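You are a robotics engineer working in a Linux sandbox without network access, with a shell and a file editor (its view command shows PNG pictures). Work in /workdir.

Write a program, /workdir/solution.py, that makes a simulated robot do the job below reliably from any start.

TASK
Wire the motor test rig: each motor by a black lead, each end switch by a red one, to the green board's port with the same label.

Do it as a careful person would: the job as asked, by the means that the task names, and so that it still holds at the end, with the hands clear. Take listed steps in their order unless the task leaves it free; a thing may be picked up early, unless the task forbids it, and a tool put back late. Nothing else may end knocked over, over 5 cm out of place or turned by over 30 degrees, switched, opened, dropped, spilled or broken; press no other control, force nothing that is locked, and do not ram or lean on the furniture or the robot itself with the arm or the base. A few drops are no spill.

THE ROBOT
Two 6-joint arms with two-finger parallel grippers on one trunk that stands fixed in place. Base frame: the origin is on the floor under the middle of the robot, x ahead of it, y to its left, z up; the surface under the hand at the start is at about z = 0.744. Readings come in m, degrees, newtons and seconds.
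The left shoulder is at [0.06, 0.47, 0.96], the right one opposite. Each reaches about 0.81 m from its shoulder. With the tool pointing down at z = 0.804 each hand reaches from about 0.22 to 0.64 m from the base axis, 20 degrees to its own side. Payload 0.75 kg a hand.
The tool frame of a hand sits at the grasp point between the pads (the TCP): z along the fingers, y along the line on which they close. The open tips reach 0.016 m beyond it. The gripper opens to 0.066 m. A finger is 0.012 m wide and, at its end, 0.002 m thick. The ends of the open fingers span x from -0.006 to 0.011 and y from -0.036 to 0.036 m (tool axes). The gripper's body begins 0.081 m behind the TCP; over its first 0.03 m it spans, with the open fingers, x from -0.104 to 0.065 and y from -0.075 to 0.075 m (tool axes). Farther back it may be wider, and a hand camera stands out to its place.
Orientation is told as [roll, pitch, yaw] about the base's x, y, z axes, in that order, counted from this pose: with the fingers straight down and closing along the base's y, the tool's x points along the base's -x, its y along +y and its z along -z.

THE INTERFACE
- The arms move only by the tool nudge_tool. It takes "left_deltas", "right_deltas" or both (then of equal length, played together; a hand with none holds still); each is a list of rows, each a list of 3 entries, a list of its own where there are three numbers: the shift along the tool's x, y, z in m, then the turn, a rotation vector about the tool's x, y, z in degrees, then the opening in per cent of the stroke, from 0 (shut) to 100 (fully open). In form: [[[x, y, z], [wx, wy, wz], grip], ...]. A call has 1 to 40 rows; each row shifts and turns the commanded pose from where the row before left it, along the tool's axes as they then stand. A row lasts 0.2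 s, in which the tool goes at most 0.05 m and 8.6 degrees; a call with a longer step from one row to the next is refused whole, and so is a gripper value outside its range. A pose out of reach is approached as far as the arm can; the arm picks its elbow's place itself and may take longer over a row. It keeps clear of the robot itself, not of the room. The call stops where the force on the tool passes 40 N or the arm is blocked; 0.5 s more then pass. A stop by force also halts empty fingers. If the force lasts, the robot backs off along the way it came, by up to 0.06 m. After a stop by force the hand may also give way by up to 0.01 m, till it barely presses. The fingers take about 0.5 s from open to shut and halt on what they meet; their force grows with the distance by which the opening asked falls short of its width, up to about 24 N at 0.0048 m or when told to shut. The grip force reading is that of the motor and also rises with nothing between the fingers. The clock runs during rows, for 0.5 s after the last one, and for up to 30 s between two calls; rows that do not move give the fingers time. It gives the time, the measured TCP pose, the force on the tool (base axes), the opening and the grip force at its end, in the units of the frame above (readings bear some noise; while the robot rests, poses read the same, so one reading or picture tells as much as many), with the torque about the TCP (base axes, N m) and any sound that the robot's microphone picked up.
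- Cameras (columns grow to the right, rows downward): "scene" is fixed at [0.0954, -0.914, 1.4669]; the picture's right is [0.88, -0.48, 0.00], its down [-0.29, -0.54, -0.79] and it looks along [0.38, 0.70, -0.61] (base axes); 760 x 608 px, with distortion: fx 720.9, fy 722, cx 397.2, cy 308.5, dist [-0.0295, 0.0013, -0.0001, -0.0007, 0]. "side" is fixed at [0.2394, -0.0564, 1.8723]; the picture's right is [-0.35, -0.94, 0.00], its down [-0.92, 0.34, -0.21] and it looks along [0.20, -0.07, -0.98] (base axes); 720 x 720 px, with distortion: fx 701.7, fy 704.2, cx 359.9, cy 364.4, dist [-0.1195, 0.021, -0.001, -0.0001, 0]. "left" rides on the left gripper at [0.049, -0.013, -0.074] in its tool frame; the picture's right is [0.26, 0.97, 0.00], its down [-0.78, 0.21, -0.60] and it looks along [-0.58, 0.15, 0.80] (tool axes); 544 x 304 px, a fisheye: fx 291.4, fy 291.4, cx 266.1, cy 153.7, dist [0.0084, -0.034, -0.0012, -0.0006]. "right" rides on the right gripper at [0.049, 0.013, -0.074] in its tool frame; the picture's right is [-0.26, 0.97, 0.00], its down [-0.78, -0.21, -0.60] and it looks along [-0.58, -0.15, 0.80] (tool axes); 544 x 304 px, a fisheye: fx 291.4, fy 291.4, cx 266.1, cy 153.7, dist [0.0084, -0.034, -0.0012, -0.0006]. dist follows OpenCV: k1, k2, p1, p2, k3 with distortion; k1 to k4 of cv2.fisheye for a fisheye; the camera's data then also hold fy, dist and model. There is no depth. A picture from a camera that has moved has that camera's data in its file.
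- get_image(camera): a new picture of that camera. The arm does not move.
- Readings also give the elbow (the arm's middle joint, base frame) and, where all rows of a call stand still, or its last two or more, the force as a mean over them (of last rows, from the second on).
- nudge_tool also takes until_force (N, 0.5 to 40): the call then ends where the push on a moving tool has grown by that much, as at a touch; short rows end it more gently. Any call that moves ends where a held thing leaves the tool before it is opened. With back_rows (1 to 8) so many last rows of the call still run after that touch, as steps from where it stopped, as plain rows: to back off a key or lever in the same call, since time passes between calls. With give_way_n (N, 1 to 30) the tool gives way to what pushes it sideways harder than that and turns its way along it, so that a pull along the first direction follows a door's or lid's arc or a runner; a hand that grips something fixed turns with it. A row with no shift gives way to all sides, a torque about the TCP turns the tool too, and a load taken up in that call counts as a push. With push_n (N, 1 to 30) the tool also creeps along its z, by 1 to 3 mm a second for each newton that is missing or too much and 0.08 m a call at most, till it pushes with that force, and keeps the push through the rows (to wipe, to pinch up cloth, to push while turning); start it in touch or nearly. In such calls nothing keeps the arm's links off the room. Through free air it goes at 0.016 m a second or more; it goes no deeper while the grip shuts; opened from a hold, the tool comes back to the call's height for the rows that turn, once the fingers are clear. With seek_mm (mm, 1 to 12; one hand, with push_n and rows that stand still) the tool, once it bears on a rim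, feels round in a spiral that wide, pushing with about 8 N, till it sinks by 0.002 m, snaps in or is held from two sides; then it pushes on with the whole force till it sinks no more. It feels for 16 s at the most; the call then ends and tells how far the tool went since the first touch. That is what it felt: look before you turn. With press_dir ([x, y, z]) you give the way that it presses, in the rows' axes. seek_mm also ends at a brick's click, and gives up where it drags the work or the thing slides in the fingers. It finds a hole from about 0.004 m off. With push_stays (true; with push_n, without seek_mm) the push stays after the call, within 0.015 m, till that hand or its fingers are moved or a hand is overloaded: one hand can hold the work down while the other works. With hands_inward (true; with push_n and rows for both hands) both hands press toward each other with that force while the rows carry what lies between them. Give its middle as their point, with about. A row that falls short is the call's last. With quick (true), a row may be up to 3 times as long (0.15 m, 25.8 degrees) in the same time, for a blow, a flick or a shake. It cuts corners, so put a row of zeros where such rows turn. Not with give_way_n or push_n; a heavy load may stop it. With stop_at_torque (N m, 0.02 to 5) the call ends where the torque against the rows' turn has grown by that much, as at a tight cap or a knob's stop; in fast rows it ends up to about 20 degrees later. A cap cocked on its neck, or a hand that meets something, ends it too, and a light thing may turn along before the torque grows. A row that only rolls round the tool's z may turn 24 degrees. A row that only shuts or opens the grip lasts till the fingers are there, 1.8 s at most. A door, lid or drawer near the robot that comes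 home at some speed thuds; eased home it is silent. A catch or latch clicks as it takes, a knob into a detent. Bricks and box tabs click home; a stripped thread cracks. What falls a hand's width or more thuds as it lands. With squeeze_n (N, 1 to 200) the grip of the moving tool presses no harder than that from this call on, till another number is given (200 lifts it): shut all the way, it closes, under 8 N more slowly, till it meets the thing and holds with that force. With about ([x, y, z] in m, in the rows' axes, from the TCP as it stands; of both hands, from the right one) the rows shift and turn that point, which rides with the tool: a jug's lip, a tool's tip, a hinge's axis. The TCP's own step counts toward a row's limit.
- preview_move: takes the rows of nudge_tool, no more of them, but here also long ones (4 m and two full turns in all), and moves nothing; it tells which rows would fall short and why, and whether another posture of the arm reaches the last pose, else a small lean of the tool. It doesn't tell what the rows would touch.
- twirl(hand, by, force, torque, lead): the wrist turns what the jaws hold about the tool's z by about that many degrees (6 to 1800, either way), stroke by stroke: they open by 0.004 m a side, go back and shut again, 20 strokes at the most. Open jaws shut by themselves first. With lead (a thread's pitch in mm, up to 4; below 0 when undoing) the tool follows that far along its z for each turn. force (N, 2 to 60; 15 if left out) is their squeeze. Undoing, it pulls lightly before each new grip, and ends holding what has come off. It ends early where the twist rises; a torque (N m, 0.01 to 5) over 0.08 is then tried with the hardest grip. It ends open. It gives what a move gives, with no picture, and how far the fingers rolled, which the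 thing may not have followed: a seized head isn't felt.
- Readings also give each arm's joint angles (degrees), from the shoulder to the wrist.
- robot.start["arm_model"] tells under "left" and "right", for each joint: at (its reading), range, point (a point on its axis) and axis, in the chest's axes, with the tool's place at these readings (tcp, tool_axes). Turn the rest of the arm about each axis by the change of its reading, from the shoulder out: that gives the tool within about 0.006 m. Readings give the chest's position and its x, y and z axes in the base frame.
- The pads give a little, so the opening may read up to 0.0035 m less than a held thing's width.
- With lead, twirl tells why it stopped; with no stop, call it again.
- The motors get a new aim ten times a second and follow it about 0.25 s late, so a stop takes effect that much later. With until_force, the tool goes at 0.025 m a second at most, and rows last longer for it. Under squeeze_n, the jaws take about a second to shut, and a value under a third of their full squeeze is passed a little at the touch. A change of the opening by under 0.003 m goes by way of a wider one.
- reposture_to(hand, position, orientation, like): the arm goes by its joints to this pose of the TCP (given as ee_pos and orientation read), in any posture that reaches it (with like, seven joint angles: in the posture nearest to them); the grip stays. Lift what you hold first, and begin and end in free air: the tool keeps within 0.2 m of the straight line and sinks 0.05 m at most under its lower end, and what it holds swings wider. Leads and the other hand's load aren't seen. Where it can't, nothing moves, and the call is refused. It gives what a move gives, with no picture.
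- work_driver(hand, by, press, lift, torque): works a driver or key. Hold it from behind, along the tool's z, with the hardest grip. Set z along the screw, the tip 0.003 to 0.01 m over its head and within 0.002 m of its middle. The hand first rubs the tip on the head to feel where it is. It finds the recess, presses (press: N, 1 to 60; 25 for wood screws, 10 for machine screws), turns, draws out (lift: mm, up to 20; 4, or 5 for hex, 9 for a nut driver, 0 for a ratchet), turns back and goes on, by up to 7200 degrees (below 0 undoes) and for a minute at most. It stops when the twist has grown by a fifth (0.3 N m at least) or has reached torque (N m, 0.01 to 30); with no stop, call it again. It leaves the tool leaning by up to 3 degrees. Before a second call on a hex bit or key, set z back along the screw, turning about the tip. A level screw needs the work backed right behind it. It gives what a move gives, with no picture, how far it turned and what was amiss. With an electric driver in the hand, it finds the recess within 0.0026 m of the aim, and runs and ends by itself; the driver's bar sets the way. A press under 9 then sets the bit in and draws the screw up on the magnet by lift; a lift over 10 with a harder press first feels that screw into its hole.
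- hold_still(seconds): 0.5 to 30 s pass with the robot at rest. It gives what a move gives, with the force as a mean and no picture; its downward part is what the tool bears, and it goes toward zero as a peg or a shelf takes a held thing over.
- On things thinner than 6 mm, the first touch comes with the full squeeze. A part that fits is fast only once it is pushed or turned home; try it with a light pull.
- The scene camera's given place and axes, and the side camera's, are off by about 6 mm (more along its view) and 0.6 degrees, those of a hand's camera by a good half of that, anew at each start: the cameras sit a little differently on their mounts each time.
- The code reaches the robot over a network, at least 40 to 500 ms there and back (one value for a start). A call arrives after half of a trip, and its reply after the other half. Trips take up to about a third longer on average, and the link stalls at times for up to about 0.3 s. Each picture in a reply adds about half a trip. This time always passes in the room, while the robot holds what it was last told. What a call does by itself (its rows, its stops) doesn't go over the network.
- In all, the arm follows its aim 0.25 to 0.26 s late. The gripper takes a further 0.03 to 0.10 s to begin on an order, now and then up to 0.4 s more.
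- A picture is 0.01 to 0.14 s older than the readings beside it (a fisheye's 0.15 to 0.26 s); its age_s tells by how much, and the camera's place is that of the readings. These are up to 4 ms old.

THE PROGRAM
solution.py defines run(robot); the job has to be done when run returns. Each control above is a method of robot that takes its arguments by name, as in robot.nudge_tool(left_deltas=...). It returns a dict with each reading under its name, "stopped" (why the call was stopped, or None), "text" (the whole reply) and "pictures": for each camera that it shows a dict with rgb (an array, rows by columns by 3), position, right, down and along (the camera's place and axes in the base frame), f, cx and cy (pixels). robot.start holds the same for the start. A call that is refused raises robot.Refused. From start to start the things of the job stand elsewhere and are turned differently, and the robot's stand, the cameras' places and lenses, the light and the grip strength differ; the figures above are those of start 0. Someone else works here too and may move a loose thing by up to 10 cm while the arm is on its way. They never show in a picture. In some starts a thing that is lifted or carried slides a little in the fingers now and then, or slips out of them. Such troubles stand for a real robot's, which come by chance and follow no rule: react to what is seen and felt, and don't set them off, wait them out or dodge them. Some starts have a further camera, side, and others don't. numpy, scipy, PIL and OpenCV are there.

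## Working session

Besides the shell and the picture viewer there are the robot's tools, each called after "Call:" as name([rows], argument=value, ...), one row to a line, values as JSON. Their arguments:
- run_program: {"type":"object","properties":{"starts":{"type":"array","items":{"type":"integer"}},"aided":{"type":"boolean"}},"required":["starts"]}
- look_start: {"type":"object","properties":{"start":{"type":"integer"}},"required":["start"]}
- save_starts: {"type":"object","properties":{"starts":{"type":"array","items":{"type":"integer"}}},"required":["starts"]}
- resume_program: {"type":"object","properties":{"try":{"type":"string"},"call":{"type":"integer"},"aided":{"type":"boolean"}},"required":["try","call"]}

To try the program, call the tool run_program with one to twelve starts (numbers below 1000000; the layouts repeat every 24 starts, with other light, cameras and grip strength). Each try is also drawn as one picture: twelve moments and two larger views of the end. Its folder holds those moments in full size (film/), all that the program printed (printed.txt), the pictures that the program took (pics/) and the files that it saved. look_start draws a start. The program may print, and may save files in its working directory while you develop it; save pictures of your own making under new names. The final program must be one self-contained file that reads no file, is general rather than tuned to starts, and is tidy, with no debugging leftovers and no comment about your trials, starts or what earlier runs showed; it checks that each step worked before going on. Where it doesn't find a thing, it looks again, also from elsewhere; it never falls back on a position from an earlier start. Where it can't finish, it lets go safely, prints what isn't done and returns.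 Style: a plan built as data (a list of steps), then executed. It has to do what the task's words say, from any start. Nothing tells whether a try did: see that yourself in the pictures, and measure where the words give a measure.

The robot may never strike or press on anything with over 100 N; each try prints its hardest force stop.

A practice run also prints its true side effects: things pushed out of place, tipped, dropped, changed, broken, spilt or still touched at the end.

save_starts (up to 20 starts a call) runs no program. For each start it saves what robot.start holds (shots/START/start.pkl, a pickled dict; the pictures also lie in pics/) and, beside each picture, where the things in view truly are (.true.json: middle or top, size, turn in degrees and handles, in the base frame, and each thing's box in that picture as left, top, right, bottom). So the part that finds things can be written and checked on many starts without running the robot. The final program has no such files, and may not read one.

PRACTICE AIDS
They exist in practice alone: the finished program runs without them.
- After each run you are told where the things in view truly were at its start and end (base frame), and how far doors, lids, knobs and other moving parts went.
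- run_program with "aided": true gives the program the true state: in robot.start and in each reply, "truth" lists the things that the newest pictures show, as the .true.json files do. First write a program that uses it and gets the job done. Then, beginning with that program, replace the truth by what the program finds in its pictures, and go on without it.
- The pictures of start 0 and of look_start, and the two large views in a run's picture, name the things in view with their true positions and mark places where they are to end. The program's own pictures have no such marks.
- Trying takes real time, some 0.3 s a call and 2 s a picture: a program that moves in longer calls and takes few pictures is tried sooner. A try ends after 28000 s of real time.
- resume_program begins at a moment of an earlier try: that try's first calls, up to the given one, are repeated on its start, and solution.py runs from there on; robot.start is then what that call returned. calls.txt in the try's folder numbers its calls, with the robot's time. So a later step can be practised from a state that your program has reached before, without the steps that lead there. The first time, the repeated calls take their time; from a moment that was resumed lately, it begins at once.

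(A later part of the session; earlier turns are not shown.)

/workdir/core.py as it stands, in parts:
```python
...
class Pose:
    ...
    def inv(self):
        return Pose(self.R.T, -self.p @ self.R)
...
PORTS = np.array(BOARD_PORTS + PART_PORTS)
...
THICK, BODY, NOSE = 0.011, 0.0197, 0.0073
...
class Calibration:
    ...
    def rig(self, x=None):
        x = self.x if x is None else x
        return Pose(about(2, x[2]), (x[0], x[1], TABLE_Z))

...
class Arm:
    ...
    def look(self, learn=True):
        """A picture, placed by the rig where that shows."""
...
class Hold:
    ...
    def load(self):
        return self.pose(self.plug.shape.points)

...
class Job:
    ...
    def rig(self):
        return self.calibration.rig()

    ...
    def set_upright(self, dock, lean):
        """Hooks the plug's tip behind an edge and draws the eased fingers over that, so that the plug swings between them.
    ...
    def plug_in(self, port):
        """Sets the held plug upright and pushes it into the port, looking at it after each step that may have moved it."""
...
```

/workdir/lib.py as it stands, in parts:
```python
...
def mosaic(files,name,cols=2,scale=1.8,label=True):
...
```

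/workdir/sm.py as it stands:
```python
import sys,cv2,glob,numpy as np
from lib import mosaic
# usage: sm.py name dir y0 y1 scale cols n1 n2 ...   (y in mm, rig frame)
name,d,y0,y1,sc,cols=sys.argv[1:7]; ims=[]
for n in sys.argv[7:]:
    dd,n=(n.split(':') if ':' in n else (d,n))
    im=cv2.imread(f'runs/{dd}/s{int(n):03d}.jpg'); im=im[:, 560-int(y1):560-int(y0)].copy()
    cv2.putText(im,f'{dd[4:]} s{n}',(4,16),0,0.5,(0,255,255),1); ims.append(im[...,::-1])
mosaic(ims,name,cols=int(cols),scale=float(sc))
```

```bash
cd /workdir; cat > t21.py <<'E'
import re,sys,glob,pickle,numpy as np
from core import *
np.set_printoptions(precision=1,suppress=True,linewidth=200)
num=lambda s:np.array([float(x) for x in re.findall(r'-?\d+\.?\d*',s)])
rows=[]
for f in sorted(glob.glob(f'runs/{sys.argv[1]}*/log.txt')):
    d=f[:-8]; L=open(f).read().split('\n')
    for i,l in enumerate(L):
        if l.startswith('> ') and 'plug_in(' in l: port=int(l.split('(')[1].split(')')[0])
        if l.startswith('   held#'): held=l
        if l.startswith('> ') and 'set_upright(' in l:
            j=next((k for k in range(i,len(L)) if L[k].startswith('   upright')),None)
            if j is None: continue
            B=L[i:j]; look=next(x for x in B if ' look ' in x); n=int(re.search(r'#(\d+)',look)[1])
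            after=next((x for x in L[j:j+8] if x.startswith('   held#')),None); la=next((x for x in L[j:j+8] if ' look ' in x),'')
            if 'TRUE' not in look or not after or 'TRUE' not in la: continue
            dd=num(look.split('TRUE d')[1].split('yaw')[0])
            if np.abs(dd).max()>20: continue
            s=pickle.load(open(f'{d}/p{n:03d}.pkl','rb')); rig=s['rig']
            offs=[]
            for m in sorted(glob.glob(f'{d}/p*.pkl'),key=lambda x:-int(x.split('/p')[-1][:-4]))[:60:6]:
                for t in pickle.load(open(m,'rb'))['truth'] or []:
                    if 'plug' in t['name'] and t['tilt']<4:
                        q=rig.inv(np.array(t['centre']))-PORTS-[0,0,(BODY-NOSE)/2]; k=np.linalg.norm(q,axis=1).argmin()
                        if np.linalg.norm(q[k])<0.012: offs.append((PORTS[k,1],*q[k]))
            if not offs: continue
            offs=np.array(offs); w=1/(0.05+np.abs(offs[:,0]-PORTS[port,1]))**2; off=(offs[:,1:]*w[:,None]).sum(0)/w.sum()*1000
            errs=[num(x) for x in B if x.strip().startswith('err')]; k5=next(k for k,x in enumerate(B) if "'squeeze_n': 5" in x)
            st=[num(x) for x in B[:k5] if x.strip().startswith('err')][-1]; k2=next(k for k,x in enumerate(B) if "'squeeze_n': 200" in x)
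            en=[num(x) for x in B[:k2] if x.strip().startswith('err')][-1]
            t0=float(look.split(' tilt ')[1].split()[0]); t1=float(la.split(' tilt ')[1].split()[0]); m0=float(look.split()[-1])
            e=rig.R.T@dd-off; op=re.findall(r'op (\S+)',' '.join(B[k5-3:k5+1]))
            rows.append((t1/max(t0,1),f"{d[14:]:>2} #{n:<4} P{port:<2} {look.split()[2]} t{t0:.0f}/{m0:.0f}->{t1:.0f} e{e[::2]} off{off} st{st[[0,2]]} en{en[[0,2]]} pinch{held.split('pinch')[1].split(' sc')[0]} op{op[0]}>{op[-1]}"))
for r in sorted(rows,reverse=True): print(r[1])
E
python3 t21.py 028 > v/up.txt; wc -l v/up.txt; head -62 v/up.txt; echo; tail -50 v/up.txt | awk 'NR%2'
```

```text
160 v/up.txt
 6 #353  P7  l t58/52->72 e[-1.7  0.2] off[ 2.4 -0.7  0.9] st[-2.7  0.9] en[-2.5 -2.5] pinch[  2.3 -17.1] op0.0158>0.0166
 8 #684  P1  r t21/22->25 e[-0.  -0.9] off[ 4.5 -0.8  0.5] st[ 0.2 -0.6] en[-1.3  1.3] pinch[ -4.5 -17. ] op0.0156>0.0167
12 #846  P9  r t7/29->8 e[6.3 0.7] off[-8.4  1.   0.2] st[-0.6  0. ] en[0.8 0.7] pinch[  0.5 -15.2] op0.0157>0.0164
12 #424  P7  l t14/16->15 e[ 1.4 -1. ] off[-5.4  1.   0.8] st[-0.8  0.7] en[2.6 3.3] pinch[ -1.3 -14.3] op0.0162>0.0164
 2 #293  P10 r t25/23->26 e[ 0.3 -0.6] off[ 3.9 -0.3  0.8] st[ 0.8 -0.8] en[-0.7  2.1] pinch[ -2.7 -15.7] op0.0118>0.0126
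13 #857  P10 r t53/56->55 e[-3.  -0.6] off[4.6 3.8 1.2] st[-0.8  0.7] en[-0.8 -1.6] pinch[ -3.5 -16.1] op0.0119>0.0125
11 #699  P0  l t27/28->28 e[-0.2 -0.3] off[ 6.6 -1.1  0.5] st[0.1 0.8] en[-0.3  0.4] pinch[ -2.3 -16.9] op0.0156>0.0165
11 #58   P5  l t27/19->28 e[-1.6 -0.2] off[ 5.4 -1.3  0.3] st[ 0.2 -0.2] en[1.1 1.9] pinch[ -2.  -15.6] op0.0117>0.0123
 5 #608  P6  l t54/53->56 e[ 0.5 -0.1] off[0.6 4.  1. ] st[-1.5 -0.7] en[ 0.2 -0.8] pinch[ -2.3 -13.7] op0.0157>0.0164
13 #871  P10 r t55/56->57 e[-2.9 -1.4] off[4.6 3.8 1.2] st[-0.3  0.3] en[-1.  -1.9] pinch[ -3.6 -16. ] op0.012>0.0125
 5 #580  P6  l t55/56->57 e[-0.3 -0.1] off[0.6 4.  1. ] st[ 0.9 -0.5] en[ 0.  -1.2] pinch[ -2.1 -13.5] op0.0161>0.0164
 5 #638  P6  l t56/56->58 e[ 0.2 -0.8] off[0.5 4.  1. ] st[-0.1 -0.7] en[ 0.6 -1.4] pinch[ -2.  -13.6] op0.0159>0.0165
 2 #640  P2  r t49/37->50 e[-0.2 -0.6] off[ 3.2 -0.3  0.2] st[-0.5 -0.5] en[-2.5  0.9] pinch[ -2.7 -15.2] op0.0155>0.0161
 5 #624  P6  l t55/57->56 e[-0.  -0.2] off[0.5 4.  1. ] st[0.5 0. ] en[-0.4 -1.1] pinch[ -1.7 -13.5] op0.0157>0.0166
16 #917  P4  r t13/11->13 e[-0.5 -1.4] off[-4.7 -0.1  1. ] st[-0.1  0. ] en[1.2 4. ] pinch[  0.4 -13.5] op0.0116>0.0125
12 #481  P2  r t25/21->25 e[-0.8 -0.2] off[-6.8  0.9  0.3] st[-0.4  1. ] en[-1.   1.7] pinch[ -3.3 -16.9] op0.0159>0.0164
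 8 #641  P1  r t25/27->25 e[-1.2  0.5] off[ 4.5 -0.9  0.5] st[0.2 1. ] en[0.5 0.2] pinch[ -3.5 -17.6] op0.0156>0.0166
 8 #628  P1  r t26/27->26 e[-0.8  0.1] off[ 4.5 -0.9  0.5] st[-0.6 -0.8] en[-2.3  0. ] pinch[ -3.8 -17.6] op0.0159>0.0166
 8 #435  P2  l t27/29->27 e[ 0.6 -0.4] off[ 4.2 -1.   0.4] st[-0.  -0.6] en[0.7 0.8] pinch[ -2.2 -14.9] op0.0157>0.0164
 5 #337  P7  l t15/15->15 e[ 0.1 -0.5] off[1.3 3.9 0.8] st[-0.4 -2.3] en[ 7.3 -0.2] pinch[  4.3 -11. ] op0.0156>0.0164
 2 #624  P2  r t46/35->46 e[-0. -0.] off[ 3.2 -0.3  0.2] st[-0.4 -0.5] en[-3.   0.5] pinch[ -2.8 -15. ] op0.0159>0.0164
 2 #610  P2  r t47/34->47 e[-0.3  0.3] off[ 3.2 -0.3  0.2] st[-0.7  1.2] en[-1.7  1.1] pinch[ -3.3 -14.9] op0.0155>0.0164
 2 #578  P2  r t45/39->45 e[ 0.2 -0.3] off[ 3.2 -0.3  0.2] st[-1.4  1.1] en[-2.2  3. ] pinch[ -2.9 -14.7] op0.0155>0.0165
 2 #483  P2  r t52/49->52 e[ 0.4 -0.3] off[ 3.2 -0.3  0.2] st[-1.2  0.3] en[-2.7  0.8] pinch[  1.6 -14.9] op0.016>0.0161
 2 #467  P2  r t52/49->52 e[ 0.1 -0.1] off[ 3.2 -0.3  0.2] st[0.2 0.8] en[-0.5  1.7] pinch[  1.4 -14.9] op0.0159>0.0165
 2 #450  P2  r t52/50->52 e[0.6 0.1] off[ 3.2 -0.3  0.2] st[0.8 2.7] en[-1.   1.6] pinch[  1.3 -15.1] op0.016>0.0165
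 2 #418  P2  r t56/57->56 e[ 0.  -0.2] off[ 3.2 -0.3  0.2] st[-0.5  0.3] en[-1.1  1.9] pinch[  1.3 -14.7] op0.0157>0.0167
 3 #1020 P2  r t59/58->58 e[ 0.1 -0.4] off[ 2.3 -3.5  0.4] st[ 0.8 -0. ] en[ 1.1 -0.2] pinch[  1.5 -15.8] op0.0162>0.0166
 2 #594  P2  r t48/40->47 e[ 0.3 -0.2] off[ 3.2 -0.3  0.2] st[-1.  1.] en[-1.8  1.5] pinch[ -2.6 -15.2] op0.0159>0.0165
 3 #989  P2  r t65/63->63 e[-0.8 -0.2] off[ 2.3 -3.5  0.4] st[ 1.  -0.9] en[1.  0.4] pinch[  2.  -15.7] op0.016>0.0169
11 #686  P0  l t29/30->28 e[-0.8  0.5] off[ 6.6 -1.1  0.5] st[-0.8  0.7] en[-2.3  0.3] pinch[ -1.1 -17.2] op0.0159>0.0164
13 #885  P10 r t56/51->54 e[-3.5 -1.1] off[4.5 3.8 1.2] st[-0.5 -0.4] en[ 0.8 -1.1] pinch[ -4.3 -15.4] op0.0118>0.0126
 8 #495  P2  l t27/30->26 e[-0.7  0.5] off[ 4.2 -0.9  0.4] st[0.4 0.5] en[ 1.3 -0. ] pinch[ -3. -17.] op0.016>0.017
 3 #1005 P2  r t62/62->59 e[ 0.  -0.5] off[ 2.3 -3.5  0.4] st[-0.2 -0.9] en[0.9 0.1] pinch[  1.6 -16.1] op0.0161>0.0166
 5 #594  P6  l t57/54->54 e[-0.4  0.2] off[0.6 4.  1. ] st[ 0.6 -0.3] en[-0.9 -2.2] pinch[ -2.3 -13.4] op0.0155>0.0166
 2 #434  P2  r t55/48->52 e[-1.  1.] off[ 3.2 -0.3  0.2] st[-0.7 -0.9] en[-1.8  0.8] pinch[  1.2 -14.6] op0.0162>0.0168
12 #507  P2  r t16/16->15 e[ 0.2 -0.4] off[-6.8  0.9  0.3] st[-0.7  0.1] en[-0.1  2.2] pinch[ -3.2 -16.4] op0.0161>0.0167
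 8 #655  P1  r t25/27->23 e[-0.9  0.5] off[ 4.5 -0.9  0.5] st[-1.3 -0.8] en[0.3 0.5] pinch[ -3.7 -17.6] op0.0158>0.0163
 8 #669  P1  r t23/25->21 e[-0.4 -0.6] off[ 4.5 -0.9  0.5] st[0.4 0.2] en[-3.9  1.9] pinch[ -4.2 -17.3] op0.0157>0.0164
 5 #884  P3  r t10/10->9 e[0.4 0.2] off[2.  4.3 0.4] st[-0.9 -0.1] en[1.3 2.2] pinch[ -1.4 -14.7] op0.016>0.0166
 3 #128  P5  r t10/11->9 e[-0.  -0.7] off[ 2.5 -4.2  0.8] st[-1.1 -1.7] en[2.  2.9] pinch[ -4.4 -13.8] op0.012>0.0124
12 #377  P7  l t28/36->25 e[ 1.8 -0.3] off[-5.4  1.   0.8] st[ 2.5 -3.8] en[11.7 -3. ] pinch[ -1.3 -16.5] op0.0158>0.0165
 8 #410  P2  l t14/15->12 e[ 0.4 -0.4] off[ 4.2 -1.   0.4] st[-0.4  0.6] en[6.3 1.5] pinch[ -1.5 -15.4] op0.0157>0.0164
 8 #379  P2  l t33/38->28 e[-0.4 -0.6] off[ 4.3 -0.9  0.4] st[-0.4 -0.5] en[-2.8  0.2] pinch[ -1.1 -17.4] op0.0159>0.0165
 8 #762  P1  r t13/13->11 e[-0.2 -0.8] off[ 4.5 -0.8  0.5] st[-0.1 -1.1] en[ 4.8 -0.1] pinch[ -3.9 -14.2] op0.0157>0.0165
15 #580  P1  r t19/20->16 e[ 0.1 -0.7] off[2.3 0.2 0.3] st[-1.3 -0.7] en[-1.8  2.8] pinch[ -2.6 -16.6] op0.0158>0.0164
13 #130  P5  r t30/26->25 e[-3.5  0.2] off[4.2 4.  1.2] st[-0.9  0.9] en[0.7 2. ] pinch[  1.2 -15.9] op0.0122>0.0126
 4 #559  P10 l t37/38->30 e[-0.3  0.8] off[-0.6  3.3  0.2] st[ 0.5 -0.8] en[1.9 2.1] pinch[ -1.  -14.4] op0.0119>0.0125
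 4 #702  P2  l t10/11->8 e[-0.5  0.1] off[-0.3  3.5  0.3] st[-0.5 -1.1] en[5.7 1. ] pinch[ -1.7 -16.5] op0.0158>0.0163
11 #713  P0  l t27/28->20 e[ 0.2 -0.5] off[ 6.6 -1.1  0.5] st[-0.4 -0. ] en[0.5 1.4] pinch[ -2.5 -16.8] op0.0159>0.0165
12 #358  P7  l t38/40->28 e[ 0.9 -1.1] off[-5.4  1.   0.8] st[ 2.3 -4.3] en[12.2 -2.9] pinch[ -2.2 -16.2] op0.0158>0.0165
15 #564  P1  r t26/27->19 e[0.1 0.3] off[2.3 0.2 0.3] st[-1.1 -0.9] en[1.9 1.9] pinch[ -1.9 -17.5] op0.016>0.0168
16 #902  P4  r t18/16->13 e[-0.5 -1.5] off[-4.7 -0.1  1. ] st[-2.1 -0.2] en[1.  4.8] pinch[  0.1 -13.8] op0.0119>0.0123
15 #707  P0  l t28/24->20 e[-0.4 -0.7] off[2.4 0.1 0.4] st[-1.4 -0.8] en[0.1 1.9] pinch[ -2.4 -15.9] op0.0159>0.0165
12 #628  P1  r t28/31->20 e[ 0.1 -0.1] off[-6.5  0.9  0.3] st[-0.9 -0.2] en[0.5 1.6] pinch[ -2.1 -17.3] op0.0157>0.0164
12 #396  P7  l t24/22->17 e[ 1.1 -1. ] off[-5.4  1.   0.8] st[ 2.1 -3.6] en[ 7. -2.] pinch[ -2.3 -14.6] op0.016>0.0167
13 #729  P5  r t31/37->20 e[-1.4 -0.8] off[4.5 3.8 1.2] st[ 0.7 -1.1] en[-1.4  0.7] pinch[ -8. -12.] op0.01>0.0105
12 #494  P2  r t25/25->16 e[-0.  -0.3] off[-6.8  0.9  0.3] st[-1.1 -0.5] en[-0.3  1.6] pinch[ -3.3 -17.6] op0.0158>0.0167
12 #303  P10 r t8/9->5 e[-0.1 -0.9] off[-5.5  1.2  0.9] st[ 0.6 -0. ] en[ 0.9 -0.3] pinch[ -7.8 -15.2] op0.0119>0.0125
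15 #596  P1  r t15/16->9 e[0.2 0.3] off[2.3 0.2 0.3] st[-1.4 -0. ] en[4.5 1.8] pinch[ -2.2 -16.4] op0.0157>0.0163
 5 #320  P7  l t27/23->15 e[ 0.2 -0.3] off[1.4 3.8 0.8] st[-0.6 -2.7] en[ 6.7 -0.9] pinch[  3.1 -11.4] op0.0157>0.0163
11 #725  P0  l t20/20->11 e[-0.1 -0.8] off[ 6.7 -1.1  0.5] st[ 0.7 -1.2] en[2.8 1.8] pinch[ -2.  -16.2] op0.0156>0.0163

 6 #296  P10 r t27/30->4 e[-0.3  0.3] off[ 2.5 -0.7  0.9] st[-0.4 -0.5] en[3.2 0.1] pinch[ -0.2 -15.7] op0.012>0.0126
 2 #128  P5  r t37/36->5 e[-1.   0.3] off[ 3.2 -0.4  0.2] st[-1.4  0.1] en[1.2 1.7] pinch[ -3.2 -14.8] op0.0119>0.0123
 9 #442  P1  r t47/46->6 e[-0.1  0.6] off[-0.7  0.7  0.2] st[-0.6 -0.2] en[ 1.1 -0.4] pinch[ -1.1 -17.9] op0.0161>0.0165
 2 #891  P7  l t33/36->4 e[ 0.5 -2. ] off[ 3.8 -0.2  1. ] st[0.7 0.3] en[2.4 0.2] pinch[ -1.6 -15.8] op0.0158>0.0167
11 #631  P6  l t25/24->3 e[-0.  -0.5] off[ 7.3 -1.   0.9] st[0.5 0. ] en[ 0.3 -0.7] pinch[ -1.3 -15.9] op0.016>0.0166
 3 #1098 P8  r t25/21->3 e[-1.1  0.1] off[ 1.6 -3.8  1. ] st[-0.9 -0.2] en[1.3 0. ] pinch[  1.1 -14.8] op0.0159>0.0163
 3 #1152 P1  r t55/55->6 e[-0.2 -0.9] off[ 2.4 -3.6  0.6] st[-0.   0.4] en[2.8 0.3] pinch[ -1.2 -16.2] op0.016>0.0167
 8 #993  P3  r t28/29->3 e[-0.7  0.3] off[ 4.1 -0.9  0.4] st[-1.1  0.2] en[2.8 1.6] pinch[ -1.3 -18.6] op0.0161>0.0168
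 6 #680  P8  r t31/25->3 e[ 0.5 -0.5] off[ 3.2 -0.5  0.7] st[ 0.2 -0.2] en[1.  0.4] pinch[ -0.6 -14.3] op0.016>0.0166
 5 #761  P0  r t46/43->4 e[-0.  -0.3] off[1.8 4.6 0.3] st[-1.1  0.1] en[ 0.8 -0.1] pinch[ -2.  -15.5] op0.0163>0.0165
11 #518  P8  r t25/19->2 e[-0.5 -0.9] off[ 5.3 -1.   1. ] st[-0.2 -2.2] en[ 2.9 -1.4] pinch[ -1.9 -17. ] op0.0161>0.0167
 4 #809  P8  r t25/24->2 e[-0.2 -0.4] off[0.4 3.4 0.9] st[-0.5 -1.1] en[2.2 0.8] pinch[ -0.4 -15.7] op0.0159>0.0166
15 #507  P8  r t26/27->2 e[0.2 0.6] off[2.  0.3 0.8] st[ 0.7 -1.8] en[ 2.1 -0.9] pinch[  1.3 -14.4] op0.0163>0.0166
13 #397  P5  r t27/24->2 e[-1.5 -1.9] off[4.4 3.8 1.2] st[-1.  -1.2] en[-0.7  0.8] pinch[ -4.  -15.2] op0.0103>0.0106
 8 #258  P10 l t27/27->2 e[-0.2 -0.1] off[ 5.2 -1.   0.9] st[-0.5  0.6] en[1.2 0.7] pinch[ -1.4 -14.4] op0.0118>0.0125
15 #336  P10 l t29/28->2 e[ 0.6 -0.3] off[ 2.9 -0.3  0.7] st[-0.5  0.1] en[ 1.3 -0.2] pinch[ -3.  -15.2] op0.0118>0.0124
 6 #734  P1  r t29/31->2 e[-0.8  0.5] off[ 3.3 -0.6  0.5] st[-0.3 -0.2] en[ 1.2 -0.5] pinch[ -1.5 -15.2] op0.0159>0.0164
 3 #880  P7  l t18/20->1 e[ 0.8 -0.8] off[ 2.7 -3.8  0.9] st[-0.4 -2.2] en[2.3 0.1] pinch[  0.  -18.4] op0.0159>0.0166
16 #974  P11 r t45/48->2 e[-0.3 -1.1] off[-4.5 -0.1  1. ] st[ 0.3 -0.5] en[0.7 1.9] pinch[ -1.  -17.6] op0.01>0.0108
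 3 #353  P7  l t24/21->1 e[-0.5 -0.9] off[ 2.7 -3.9  0.9] st[-1.1  0.4] en[1.3 0.1] pinch[ -2.1 -15.5] op0.0161>0.0165
 2 #1148 P7  l t25/22->1 e[-0.3 -1.2] off[ 3.7 -0.1  1. ] st[-0.4 -0.2] en[1.6 0.2] pinch[ -1.3 -16.1] op0.016>0.0166
 5 #393  P2  r t28/28->1 e[-0.2 -2.5] off[2.1 4.  0.3] st[ 0.5 -0.4] en[ 1.4 -0. ] pinch[ -1.7 -16.4] op0.0159>0.0164
 5 #459  P8  r t42/42->1 e[ 0.2 -0.2] off[3.2 3.9 0.7] st[0.3 0.7] en[0.4 0.3] pinch[ -1.3 -15.5] op0.0157>0.0165
13 #961  P7  l t25/26->0 e[-3.6 -0.8] off[4.4 3.8 1.2] st[-1.1 -0.2] en[ 0.2 -3.6] pinch[ -3.2 -10.2] op0.0159>0.0168
 5 #818  P9  r t39/38->0 e[ 0.  -1.1] off[4.1 4.1 0.9] st[0.1 0.2] en[0.1 1. ] pinch[ -2.  -15.3] op0.016>0.0165
```

```bash
cd /workdir; python3 sm.py a 028_start13 -300 400 0.9 3 199 252 333 381 459 508; python3 sm.py b 028_start16 -560 300 0.74 3 47 86 137 208 240 272 307 441 482; cat off.py; cat t11.py
```

```text
"""offline restore of a job + survey from a run dir"""
import sys,pickle,glob,numpy as np
sys.path.insert(0,'/workdir')
import dev,core
from core import *
class Dummy: pass
def restore(d,sn):
    st=max(f for f in glob.glob(d+'/st[0-9]*.pkl') if int(f.split('/st')[-1][:-4])<=sn) if True else None
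    st=sorted((int(f.split('/st')[-1][:-4]),f) for f in glob.glob(d+'/st[0-9]*.pkl') if int(f.split('/st')[-1][:-4])<=sn)[-1][1]
    D=pickle.load(open(st,'rb')); job=Job.__new__(Job); job.arms={}
    for s,x in D.pop('arms').items():
        a=Arm.__new__(Arm); a.__dict__.update(x); job.arms[s]=a
    job.__dict__.update(D); dev.CAL[0]=job.calibration
    views=[dev.loadview(d,n) for n in pickle.load(open(f'{d}/s{sn:03d}.pkl','rb'))['views']]
    return job,views
def survey(job,views):
    tethers={o:-job.towards(o) for o in job.filled if job.partner[o] not in job.filled}
    S=Survey(views,job.rig,job.wall,job.filled)
    for w in (False,True): S.pair(w,{o:v for o,v in tethers.items() if WIDE[o]==w},job.bystanders)
    job.room=Room(job.calibration,job.wall,job.filled,job.arches,S.plugs)
    return S
import sys,glob,time,copy,off,dev,core,cv2,lib,numpy as np
from core import *
from dev import fmt
ims=[]
for d in sys.argv[1:]:
    d='runs/'+d; sn=int(sorted(glob.glob(d+'/s[0-9]*.jpg'))[0][-7:-4])
    job,views=off.restore(d,sn); job.laid=[]; job.shunned=[]; job.tally=collections.Counter(); job.filled=set(); job.hold=None; job.bystanders=[]
    job.partner={a:b for l in job.links for a,b in (l,l[::-1])}
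    job.look_closely=lambda p:None
    S=off.survey(job,views); im=dev.ortho(S,y0=-0.62,y1=0.62); print('==',d,job.rig.p[:2].round(3),{p:job.pluggers(p) for p in range(12)} if len(sys.argv)<4 else '')
    px=lambda Q:tuple(np.round([(0.62-job.rig.inv(Q)[1])/0.001,(0.34-job.rig.inv(Q)[0])/0.001]).astype(int))
    for port in (5,4,7,8):
        t=time.time()
        try: plug,goal,side,grasp,spared=job.choose(S,port)
        except Trouble as e: print(port,e); continue
        print(port,fmt((plug,goal,side,grasp,spared)),f'{time.time()-t:.1f}s',end=' ')
        if not grasp.straight:
            arm=job.arms[side]; pose=job.room.grasp_pose(side,plug,grasp)
            arm.aim=arm.read=pose_of(side,job.calibration.joints(side,pose)); arm.adrift=False
            job.hold=Hold(arm,plug,grasp.twist,1); job.hold.plug=plug; rec=[]
            def send(aims,**k): rec.extend(aims); arm.aim=arm.read=aims[-1]; return True
            arm.send=send; arm.opening=0.015; t=time.time(); job.laid=[]
            job.lay_out(goal,spared)
            q=np.array([joints_of(side,a) for a in rec]); 
            print('lane',job.laid and job.rig.inv(job.laid[-1][[0,-1]])[:,:2].ravel()*1000,'rows',len(rec),'q',q[:,2:].min(0).round(),q[:,2:].max(0).round(),'tilt',round(max(angle(a.R[:,2],-UP) for a in rec)),f'{time.time()-t:.1f}s',end='')
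            if job.laid: cv2.arrowedLine(im,px(job.laid[-1][0]),px(job.laid[-1][-1]),(255,0,255),2,tipLength=0.03); cv2.line(im,px(plug.middle),px(job.laid[-1][-1]),(255,255,255),1)
            job.laid=[]
        print()
    ims.append(im)
lib.mosaic(ims,'m',cols=2,scale=0.7)
```

View /workdir/v/a.png

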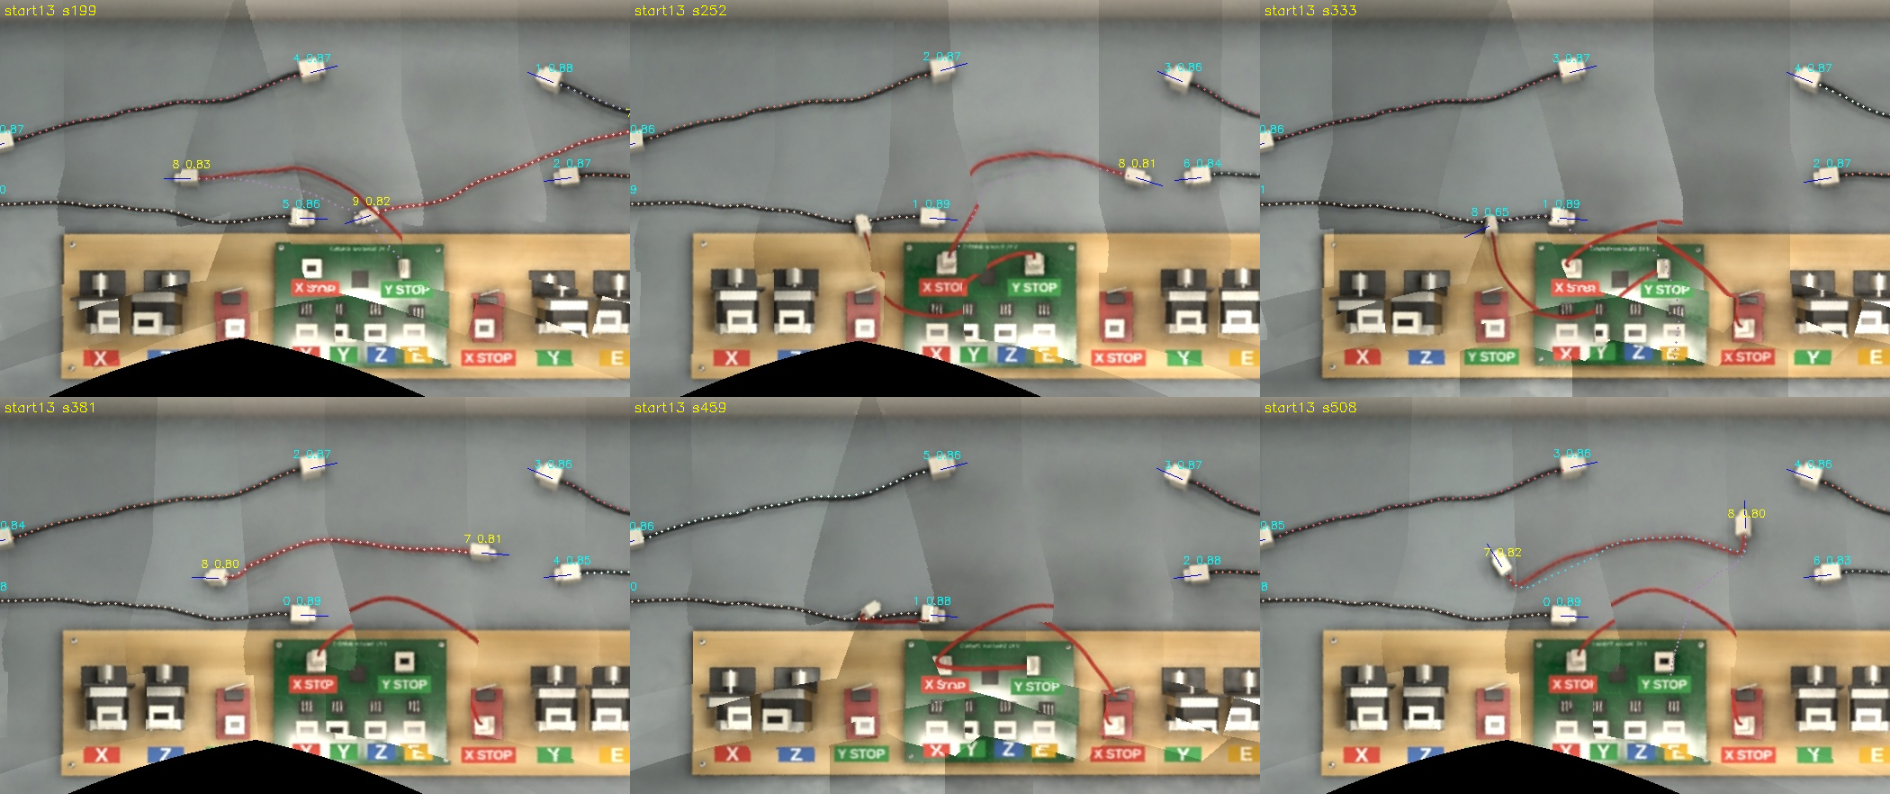

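View /workdir/v/b.png

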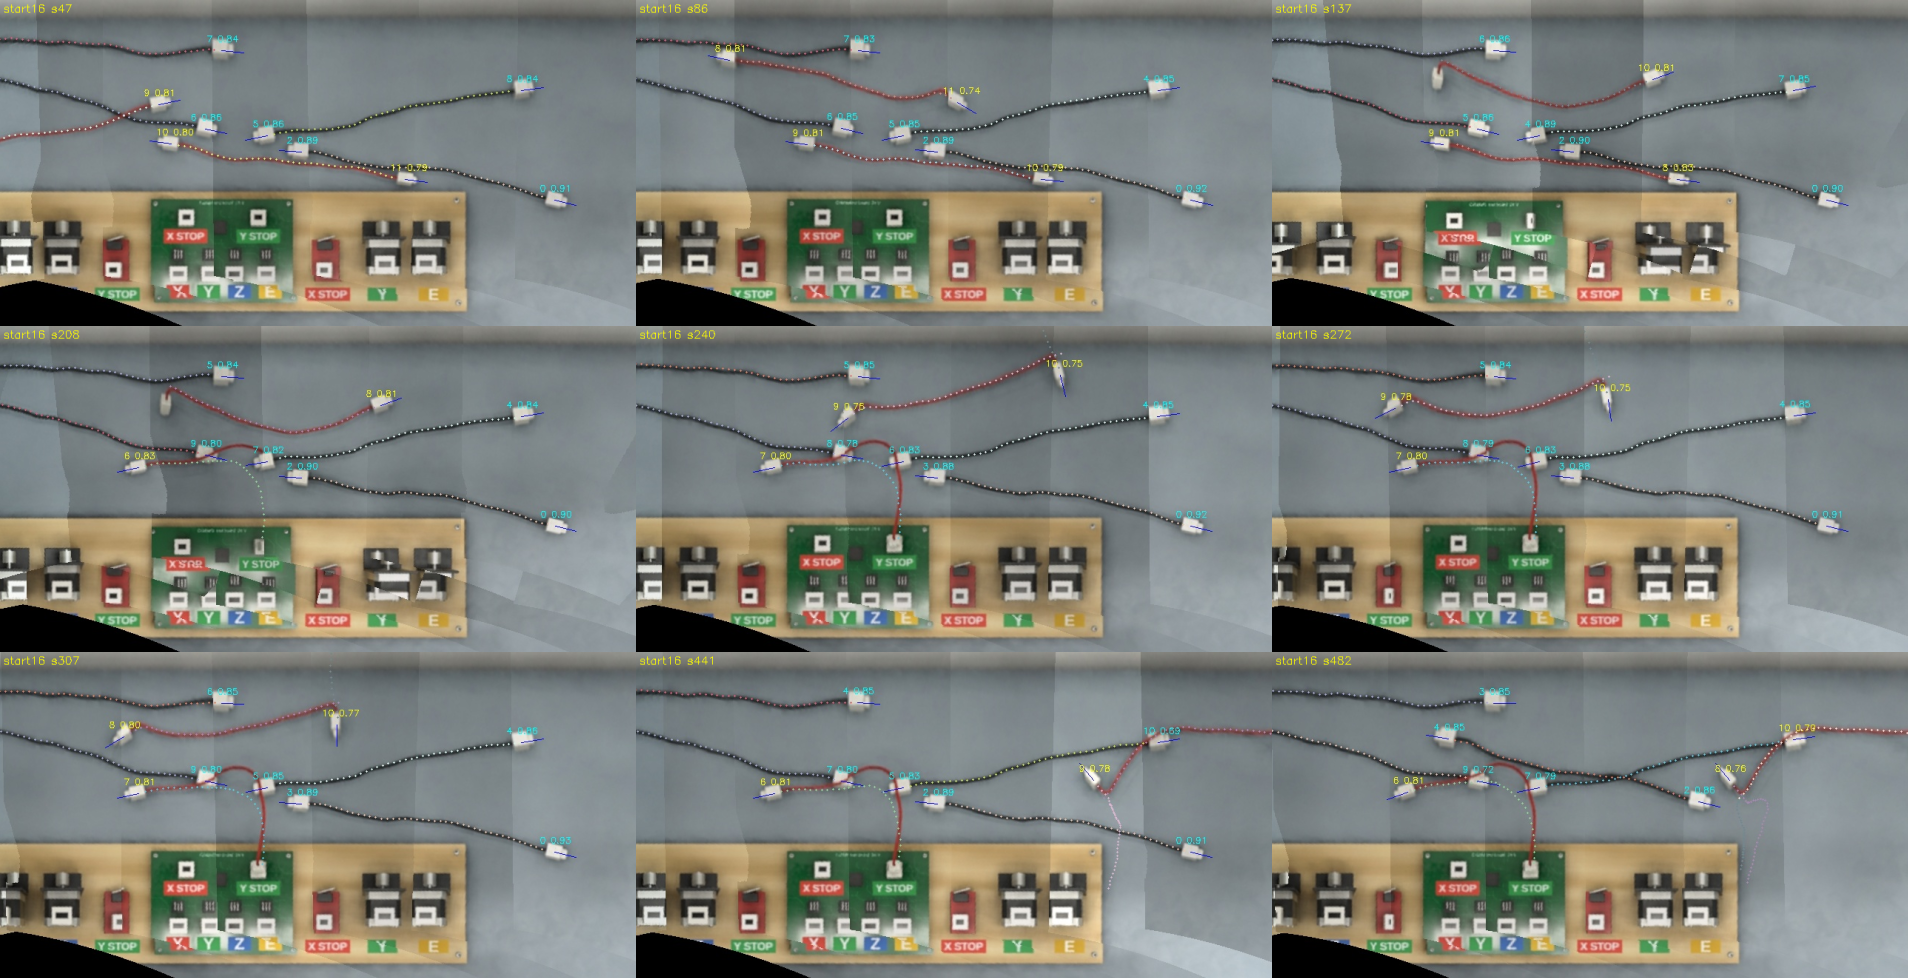

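```bash
cd /workdir; cat parts/p5_leads.py
```

```text
def find_wall(views, rig):
    """How far beyond the rig's middle the table ends at the wall."""
    grid = plane_grid(0.12, 0.5, -0.45, 0.45, 0, 0.002)[:, ::5]
    steps = []
    for view in views:
        u = view.project(rig(grid))
        colour = np.where(view.shows(u)[..., None], np.log(view.sample(u) + 10), np.nan)
        hue = colour - colour.mean(-1, keepdims=True)
        steps.append(hue[6:] - hue[:-6])
    steps = np.concatenate(steps, 1)
    seen = np.isfinite(steps[..., 0])
    size = np.array([np.linalg.norm(np.median(s[ok], 0)) if ok.sum() > 20 else 0 for s, ok in zip(steps, seen)])
    size = np.convolve(size, np.ones(5) / 5, "same")
    return float(grid[size.argmax() + 3, 0, 0])


def cover_rig(view, rig, filled):
    """Marks where the picture shows the rig's parts and the plugs that are in their ports."""
    cover = np.zeros(view.blocked.shape, np.uint8)
    for x, y, z, a, b in list(SOLIDS[2:]) + [(*PORTS[i, :2], PORTS[i, 2] + BODY, 0.013, 0.019) for i in filled]:
        corners = [(x + i * a / 2, y + j * b / 2, h) for i in (-1, 1) for j in (-1, 1) for h in (PLANK_Z, z)]
        cv2.fillConvexPoly(cover, cv2.convexHull(np.round(view.project(rig(corners))).astype(np.int32)), 1)
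    return cv2.dilate(cover, np.ones((3, 3))).astype(np.float32)


class Plug:
    """A loose plug, with its lead's line and the plug or the port at the other end where these are known."""
    def __init__(self, pose, shape, score=0.0):
        self.pose, self.shape, self.score, self.wide = pose, shape, score, shape.wide
        self.mate, self.tether, self.lead = None, None, np.zeros((0, 3))

    @property
    def middle(self):
        return self.pose([0, 0, -BODY / 2])

    @property
    def root(self):
        return self.pose([0, 0, -BODY])

    @property
    def ends(self):
        return [self, self.mate] if self.mate else [self]

    @property
    def line(self):
        """Points along the lead and its plugs."""
        tips = [end.pose([0, 0, NOSE]) for end in self.ends]
        return finely(np.vstack([tips[0], self.root, self.lead] + tips[1:]), 0.004)

    def meets(self, lead):
        _, y, z = self.pose.inv(finely(lead)).T
        return np.any((np.abs(y) < self.shape.width / 2 - 0.002) & (z > -BODY) & (z < 0.003))


def finely(line, step=0.001):
    """Points at even steps along a line."""
    run = np.r_[0, np.cumsum(np.linalg.norm(np.diff(line, axis=0), axis=1))]
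    return np.column_stack([np.interp(np.arange(0, run[-1], step), run, axis) for axis in line.T])


def gaps_between(line, other):
    """How far each point of a line is from another line, seen from above."""
    return np.linalg.norm(line[:, None, :2] - other[:, :2], axis=2).min(1)


def crossings(lead, other):
    """Where two leads meet, seen from above."""
    line, points = finely(lead), []
    gaps = gaps_between(line, finely(other))
    for _ in range(3):
        if gaps.min() < 0.002:
            points.append(np.r_[line[gaps.argmin(), :2], TABLE_Z + 0.005])
            gaps[np.linalg.norm((line - points[-1])[:, :2], axis=1) < 0.06] = 1
    return points


def break_in(view, lead, point):
    """How much a lead's look changes near a point: little where it lies on top, much where it is crossed."""
    line = finely(lead, 0.0005) * [1, 1, 0] + point[2] * UP
    at = np.linalg.norm(line - point, axis=1).argmin()
    part = np.arange(max(at - 56, 3), min(at + 57, len(line) - 3))
    s = (part - at) / 56
    smooth = np.polynomial.polynomial.polyval(s, np.polynomial.polynomial.polyfit(s, line[part], 2)).T
    sideways, offsets = cross(unit(np.gradient(smooth, axis=0)), UP), np.arange(-40, 41) * 0.00025
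    u = view.project(smooth[:, None] + offsets[:, None] * sideways[:, None])
    strip, shown = np.log(view.sample(u) + 10), view.shows(u[:, 40])
    if shown.mean() < 0.7:
        return np.nan
    band = np.clip((np.abs(np.arange(-11, 12)) - 7.0) / 1.5, -0.6, 1)
    likeness = cv2.filter2D(strip[..., 1], -1, (band - band.mean())[None])
    bends = np.array(list(itertools.product(range(-12, 13), range(-12, 13, 2), range(-8, 9, 2))))
    courses = np.round(40 + bends @ [s ** 0, s, s * s]).astype(int)
    rows = np.arange(len(s))
    course = courses[(likeness[rows, courses].mean(1) - 0.002 * np.abs(bends).sum(1)).argmax()]
    colour = cv2.blur(cv2.blur(strip, (5, 1))[rows, course], (1, 3))[shown]
    change = (colour - np.median(colour[np.abs(s[shown]) > 0.4], 0))[np.abs(s[shown]) < 0.5]
    return float(np.max(np.abs(change[:, 0] - change[:, 1]) + np.maximum(-change.mean(1), 0), initial=0))


class Survey:
    """The loose plugs and their leads, as some pictures of the table show them."""
    STEP, LENGTH = 0.008, {True: 0.336, False: 0.306}

    def __init__(self, views, rig, wall, filled):
        self.views, self.rig, self.wall, self.plugs, self.close_views = views, rig, wall, [], []
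        for view in views:
            view.cover = cover_rig(view, rig, filled)
            red, green = view.img[..., 0], view.img[..., 1]
            around = cv2.morphologyEx(green, cv2.MORPH_CLOSE, cv2.getStructuringElement(cv2.MORPH_ELLIPSE, (11, 11)))
            dark, ruddy = (around - green) / (around + 20), np.clip(((red - green) / (red + green + 10) - 0.1) / 0.08, 0, 1)
            view.leads = {True: dark * (1 - ruddy), False: dark * ruddy}
        points, white = self.whiteness()
        tried = np.zeros((0, 3))
        for _ in range(2):
            soft = cv2.GaussianBlur(white, (0, 0), 2.0)
            peaks = (soft > 0.13) & (soft == cv2.dilate(soft, np.ones((7, 7))))
            spots = points[peaks][np.argsort(-soft[peaks] * np.where(rig.inv(points[peaks])[:, 0] < 0.02, 0.5, 1))]
            spots = [spot for spot in spots if np.linalg.norm(tried - spot, axis=1).min(initial=1) > 0.003][:24]
            tried = np.vstack([tried] + spots)
            for plug in sorted(filter(None, map(self.plug_at, spots)), key=lambda plug: -plug.score):
                if plug.score > 0.64 and all(np.linalg.norm(plug.middle - other.middle) > 0.0115 for other in self.plugs):
                    self.plugs.append(plug)
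                    _, y, z = np.moveaxis(plug.pose.inv(points), -1, 0)
                    white[(np.abs(y) < plug.shape.width / 2 + 0.003) & (z > -BODY - 0.003) & (z < NOSE + 0.003)] = 0

    def whiteness(self):
        """A map of the table that shows where something solid is lighter than its ground."""
        grid = plane_grid(-0.14, self.wall - 0.005, -0.7, 0.7, 0.008, 0.002)
        grid[..., 2] += np.minimum(floor_height(grid), PLANK_Z)
        points, white = self.rig(grid), np.zeros(grid.shape[:2], np.float32)
        for view in self.views:
            u = view.project(points)
            shown = view.shows(u) & (np.linalg.norm(points - view.pose.p, axis=-1) < 0.6)
            if shown.any():
                light = view.sample(u).min(-1)
                ground = cv2.medianBlur(np.where(shown, light, np.median(light[shown])).astype(np.uint8), 35)
                ratio = np.clip(light / (ground + 1.0) - 1, 0, 0.6) * shown * (view.sample(u, view.cover) < 0.5)
                white = np.maximum(white, cv2.morphologyEx(ratio.astype(np.float32), cv2.MORPH_OPEN, cv2.getStructuringElement(cv2.MORPH_ELLIPSE, (5, 5))))
        return points, white

    def lead_sign(self, points, wide):
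        """From -1 where the pictures show no lead of that colour at the points to 1 where they do."""
        total, count = np.zeros(len(points)), np.zeros(len(points))
        for view in self.views:
            if view.shows(view.project(points[::max(len(points) // 60, 1)])).any():
                u, away = view.project(points), points - view.pose.p
                weight = view.shows(u) * (view.sample(u, view.cover) < 0.5) / np.einsum("ij,ij->i", away, away) ** 2
                total += weight * np.clip(view.sample(u, view.leads[wide]) / 0.2 - 1, -1, 1)
                count += weight
        return total / (count + 1)

    def best_views(self, point):
        star = np.array([(1, 0, 0), (-1, 0, 0), (0, 1, 0), (0, -1, 0), (0, 0, 0)])
        shares = [view.shows(view.project(point + 0.014 * star)).mean() - np.linalg.norm(point - view.pose.p) for view in self.views]
        return [self.views[i] for i in np.argsort(shares)[::-1][:2] if shares[i] > max(shares) - 0.15]

    def plug_at(self, spot):
        """The plug that explains a white spot best, or None."""
        views = self.best_views(spot)
        light = views[0].sample(views[0].project(spot + plane_grid(-0.002, 0.0021, -0.002, 0.0021, 0, 0.001))).min(-1)
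        if np.percentile(light, 10) < 0.65 * light.max():
            return None
        spot = np.r_[spot[:2], TABLE_Z + min(floor_height(self.rig.inv(spot)), BOARD_Z)]
        headings, guesses = np.radians(np.arange(0, 360, 10)), []
        tails = spot + 0.005 * UP - np.arange(0.015, 0.034, 0.002)[:, None] * np.array([lying(h)[:, 2] for h in headings])[:, None]
        shifts = plane_grid(-0.006, 0.0061, -0.006, 0.0061, 0, 0.0015).reshape(-1, 3)
        for wide in (True, False):
            signs = self.lead_sign(tails.reshape(-1, 3), wide).reshape(len(headings), -1).mean(1)
            leads = [i for i in np.argsort(-signs) if signs[i] > -0.6 and signs[i] >= max(signs[i - 1], signs[(i + 1) % 36])]
            for i, off, on_edge in itertools.product(leads[:4], (-0.3, 0, 0.3), {False, wide}):
                shape, R = SHAPES[wide, on_edge], lying(headings[i] + off)
                pose = Pose(R, spot + R @ [shape.thick / 2, 0, 0.008])
                scores = np.mean([edge_scores(view, shape, pose, shifts) for view in views], 0)
                guesses.append((scores.max(), shape, pose.shifted(shifts[scores.argmax()])))
        plugs = []
        for _, shape, pose in sorted(guesses, key=lambda guess: -guess[0])[:4]:
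            fit = Fit(views, shape, pose, spread([0.001, 0.002, 0.002], [10, 3, 3], pose.R), (3, 2, 2), pose([0, 0, -0.008]))
            stubs = [fit.pose([(-0.1 * s, bend * s, -BODY - s) for s in np.arange(0.004, 0.021, 0.002)]) for bend in np.arange(-0.3, 0.31, 0.1)]
            stub = self.lead_sign(np.vstack(stubs), shape.wide).reshape(len(stubs), -1).mean(1).max()
            top = np.median(views[0].sample(views[0].project(fit.pose(shape.top))), 0)
            plugs.append(Plug(fit.pose, shape, fit.score + 0.08 * stub - 0.03 * shape.on_edge - 2 * max(0.78 - top.min() / top.max(), 0)))
        return max(plugs, key=lambda plug: plug.score, default=None)

    def trace(self, plug, port=None):
        """Follows a plug's lead over its length, towards a port if one is given; gives ways and their scores."""
        length = self.LENGTH[plug.wide] - (self.STEP if port is None else 0.045)
        count = int(round(length / self.STEP))
        step, to_rig = length / count, self.rig.inv
        ways, heads, scores = to_rig(plug.root)[None, None], -(to_rig.R @ plug.pose.R[:, 2])[None], np.zeros(1)
        bends = np.array([(a, b) for a in (-0.36, -0.2, -0.08, 0, 0.08, 0.2, 0.36) for b in (-0.25, 0, 0.25)])
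        for left in step * np.arange(count)[::-1]:
            sides = unit(cross(heads, UP) + 1e-6)
            turned = unit(heads[:, None] + bends[:, :1] * sides[:, None] + bends[:, 1:] * cross(sides, heads)[:, None]).reshape(-1, 3)
            parent = np.repeat(np.arange(len(heads)), len(bends))
            last = ways[parent, -1]
            points = last + step * turned
            floor = np.minimum(floor_height(points), np.minimum(last[:, 2] + 0.002, BOARD_Z)) + LEAD_RADIUS
            points[:, 2] = np.maximum(points[:, 2], floor)
            turned = unit(points - last)
            aloft = np.minimum((points[:, 2] - floor) / 0.015, 1) * (0.5 if port is None or left > 0.22 else 0.05)
            gained = scores[parent] - aloft - 5 * np.sum((turned - heads[parent]) ** 2, 1)
            short = np.zeros(len(points))
            if port is not None:
                short = np.maximum(np.linalg.norm(points - PORTS[port] - (BODY + 0.035) * UP, axis=1) - 0.9 * left - 0.015, 0) / 0.003
            order = np.argsort(short - gained)
            _, first = np.unique(np.round(points[order] / [0.0015, 0.0015, 0.003]) @ [1, 1e3, 1e6], return_index=True)
            keep = order[first]
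            probes = self.rig(np.vstack([points[keep], (points[keep] + last[keep]) / 2]))
            gained[keep] += self.lead_sign(probes, plug.wide).reshape(2, -1).mean(0)
            keep = keep[np.argsort((short - gained)[keep])[:200]]
            ways, heads, scores = np.concatenate([ways[parent[keep]], points[keep, None]], 1), turned[keep], gained[keep]
        return self.rig(ways), heads @ self.rig.R.T, scores - short[keep]

    def pair(self, wide, tethers, bystanders):
        """Pairs the plugs of one kind by their leads, with each other and with the ports that hold a lead's one end.

        Each such port comes with the way along the rig that its lead should take. A plug that lies
        where one of another lead lay before is believed to hang on a port only if its lead shows well."""
        plugs = [plug for plug in self.plugs if plug.wide == wide]
        links, alone, ways = np.full((len(plugs),) * 2, -99.0), np.zeros(len(plugs)), {}
        for i, plug in enumerate(plugs):
            lines, heads, scores = self.trace(plug)
            alone[i], plug.lead = max(scores.max() / 2 - 6, 0), lines[scores.argmax()]
            for j, other in enumerate(plugs):
                miss = other.pose.inv(lines[:, -1]) + [0, 0, BODY + self.STEP]
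                closed = scores - np.linalg.norm(miss / [0.004, 0.002, 0.003], axis=1) - 10 * (1 - heads @ other.pose.R[:, 2])
                links[i, j], ways[i, j] = closed.max(), lines[closed.argmax()]
        both = 0.75 * np.maximum(links, links.T) + 0.25 * np.minimum(links, links.T)

        @functools.cache
        def match(rest):
            if not rest:
                return 0.0, []
            i, options = rest[0], []
            for j in rest:
                score, pairs = match(tuple(k for k in rest if k not in (i, j)))
                options.append((score + alone[i], pairs) if i == j else (score + both[i, j], pairs + [(i, j)]))
            return max(options)

        hung = {(port, None): (-7, None) for port in tethers}
        for port, (i, plug) in itertools.product(tethers, enumerate(plugs)):
            if np.linalg.norm(plug.root - self.rig(PORTS[port])) < self.LENGTH[wide] + 0.02:
                lines, _, scores = self.trace(plug, port)
                doubt = 12 * any(np.linalg.norm(plug.middle - spot) < 0.008 for spot in bystanders)
                doubt += 2 * (tethers[port] * (self.rig.inv(plug.middle)[1] - PORTS[port, 1]) < 0)
                hung[port, i] = max(scores.max() / 2, alone[i]) + 0.05 * scores.max() - doubt, lines[scores.argmax()]
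        choices = itertools.product(*([i for other, i in hung if other == port] for port in tethers))
        choices = [choice for choice in choices if all(i is None or choice.count(i) == 1 for i in choice)]
        rest = lambda choice: match(tuple(i for i in range(len(plugs)) if i not in choice))
        choice = max(choices, key=lambda choice: rest(choice)[0] + sum(hung[key][0] for key in zip(tethers, choice)))
        for port, i in zip(tethers, choice):
            if i is not None:
                plugs[i].tether, plugs[i].lead = port, hung[port, i][1]
        for pair in rest(choice)[1]:
            for i, j in (pair, pair[::-1]):
                plugs[i].mate, plugs[i].lead = plugs[j], ways[i, j] if links[i, j] >= links[j, i] else ways[j, i][::-1]

    def hanging_on(self, port):
        return next((plug for plug in self.plugs if plug.tether == port), None)

    def leads(self):
        """One plug of each lead that is loose at both ends."""
        return [plug for i, plug in enumerate(self.plugs) if plug.mate not in self.plugs[:i] and plug.tether is None]

    def covered(self, plug):
        """Whether a lead shows on the plug's top."""
        view, half = self.best_views(plug.middle)[0], plug.shape.width / 2 - 0.002
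        top = plane_grid(-half, half, -BODY + 0.003, -0.002, plug.shape.thick / 2, 0.001)[..., [2, 0, 1]]
        light = view.sample(view.project(plug.pose(top))).min(-1)
        return np.mean(light < 0.62 * np.percentile(light, 80)) > 0.08
```

```bash
cd /workdir; cat > all24.py <<'E'
import glob,cv2,numpy as np,re,pickle
from lib import mosaic
best={}
for d in sorted(glob.glob('runs/02[0-9]_start*')):
    n=int(d.split('start')[1])%24; f=sorted(glob.glob(d+'/s[0-9]*.jpg'),key=lambda f:int(f.split('/s')[-1][:-4]))
    if f and int(f[0].split('/s')[-1][:-4])<70 and glob.glob(d+'/st[0-9]*.pkl'): best[n]=f[0]
print(best); pickle.dump(best,open('first.pkl','wb'))
for name,ns in (('a',range(12)),('b',range(12,24))):
    ims=[]
    for n in ns:
        if n in best:
            im=cv2.imread(best[n])[:330].copy(); cv2.putText(im,best[n][5:],(4,26),0,0.9,(0,255,255),2); ims.append(im[...,::-1])
    mosaic(ims,name,cols=2,scale=0.8)
E
python3 all24.py
```

```text
{0: 'runs/027_start0/s047.jpg', 1: 'runs/027_start1/s047.jpg', 2: 'runs/028_start2/s039.jpg', 3: 'runs/028_start3/s039.jpg', 4: 'runs/028_start4/s039.jpg', 5: 'runs/028_start5/s047.jpg', 11: 'runs/028_start11/s039.jpg', 14: 'runs/027_start14/s039.jpg', 17: 'runs/027_start17/s038.jpg', 22: 'runs/027_start22/s048.jpg', 6: 'runs/028_start6/s039.jpg', 7: 'runs/027_start7/s039.jpg', 8: 'runs/028_start8/s039.jpg', 9: 'runs/028_start9/s049.jpg', 12: 'runs/028_start12/s047.jpg', 13: 'runs/028_start13/s039.jpg', 15: 'runs/028_start15/s039.jpg', 16: 'runs/028_start16/s047.jpg'}
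```

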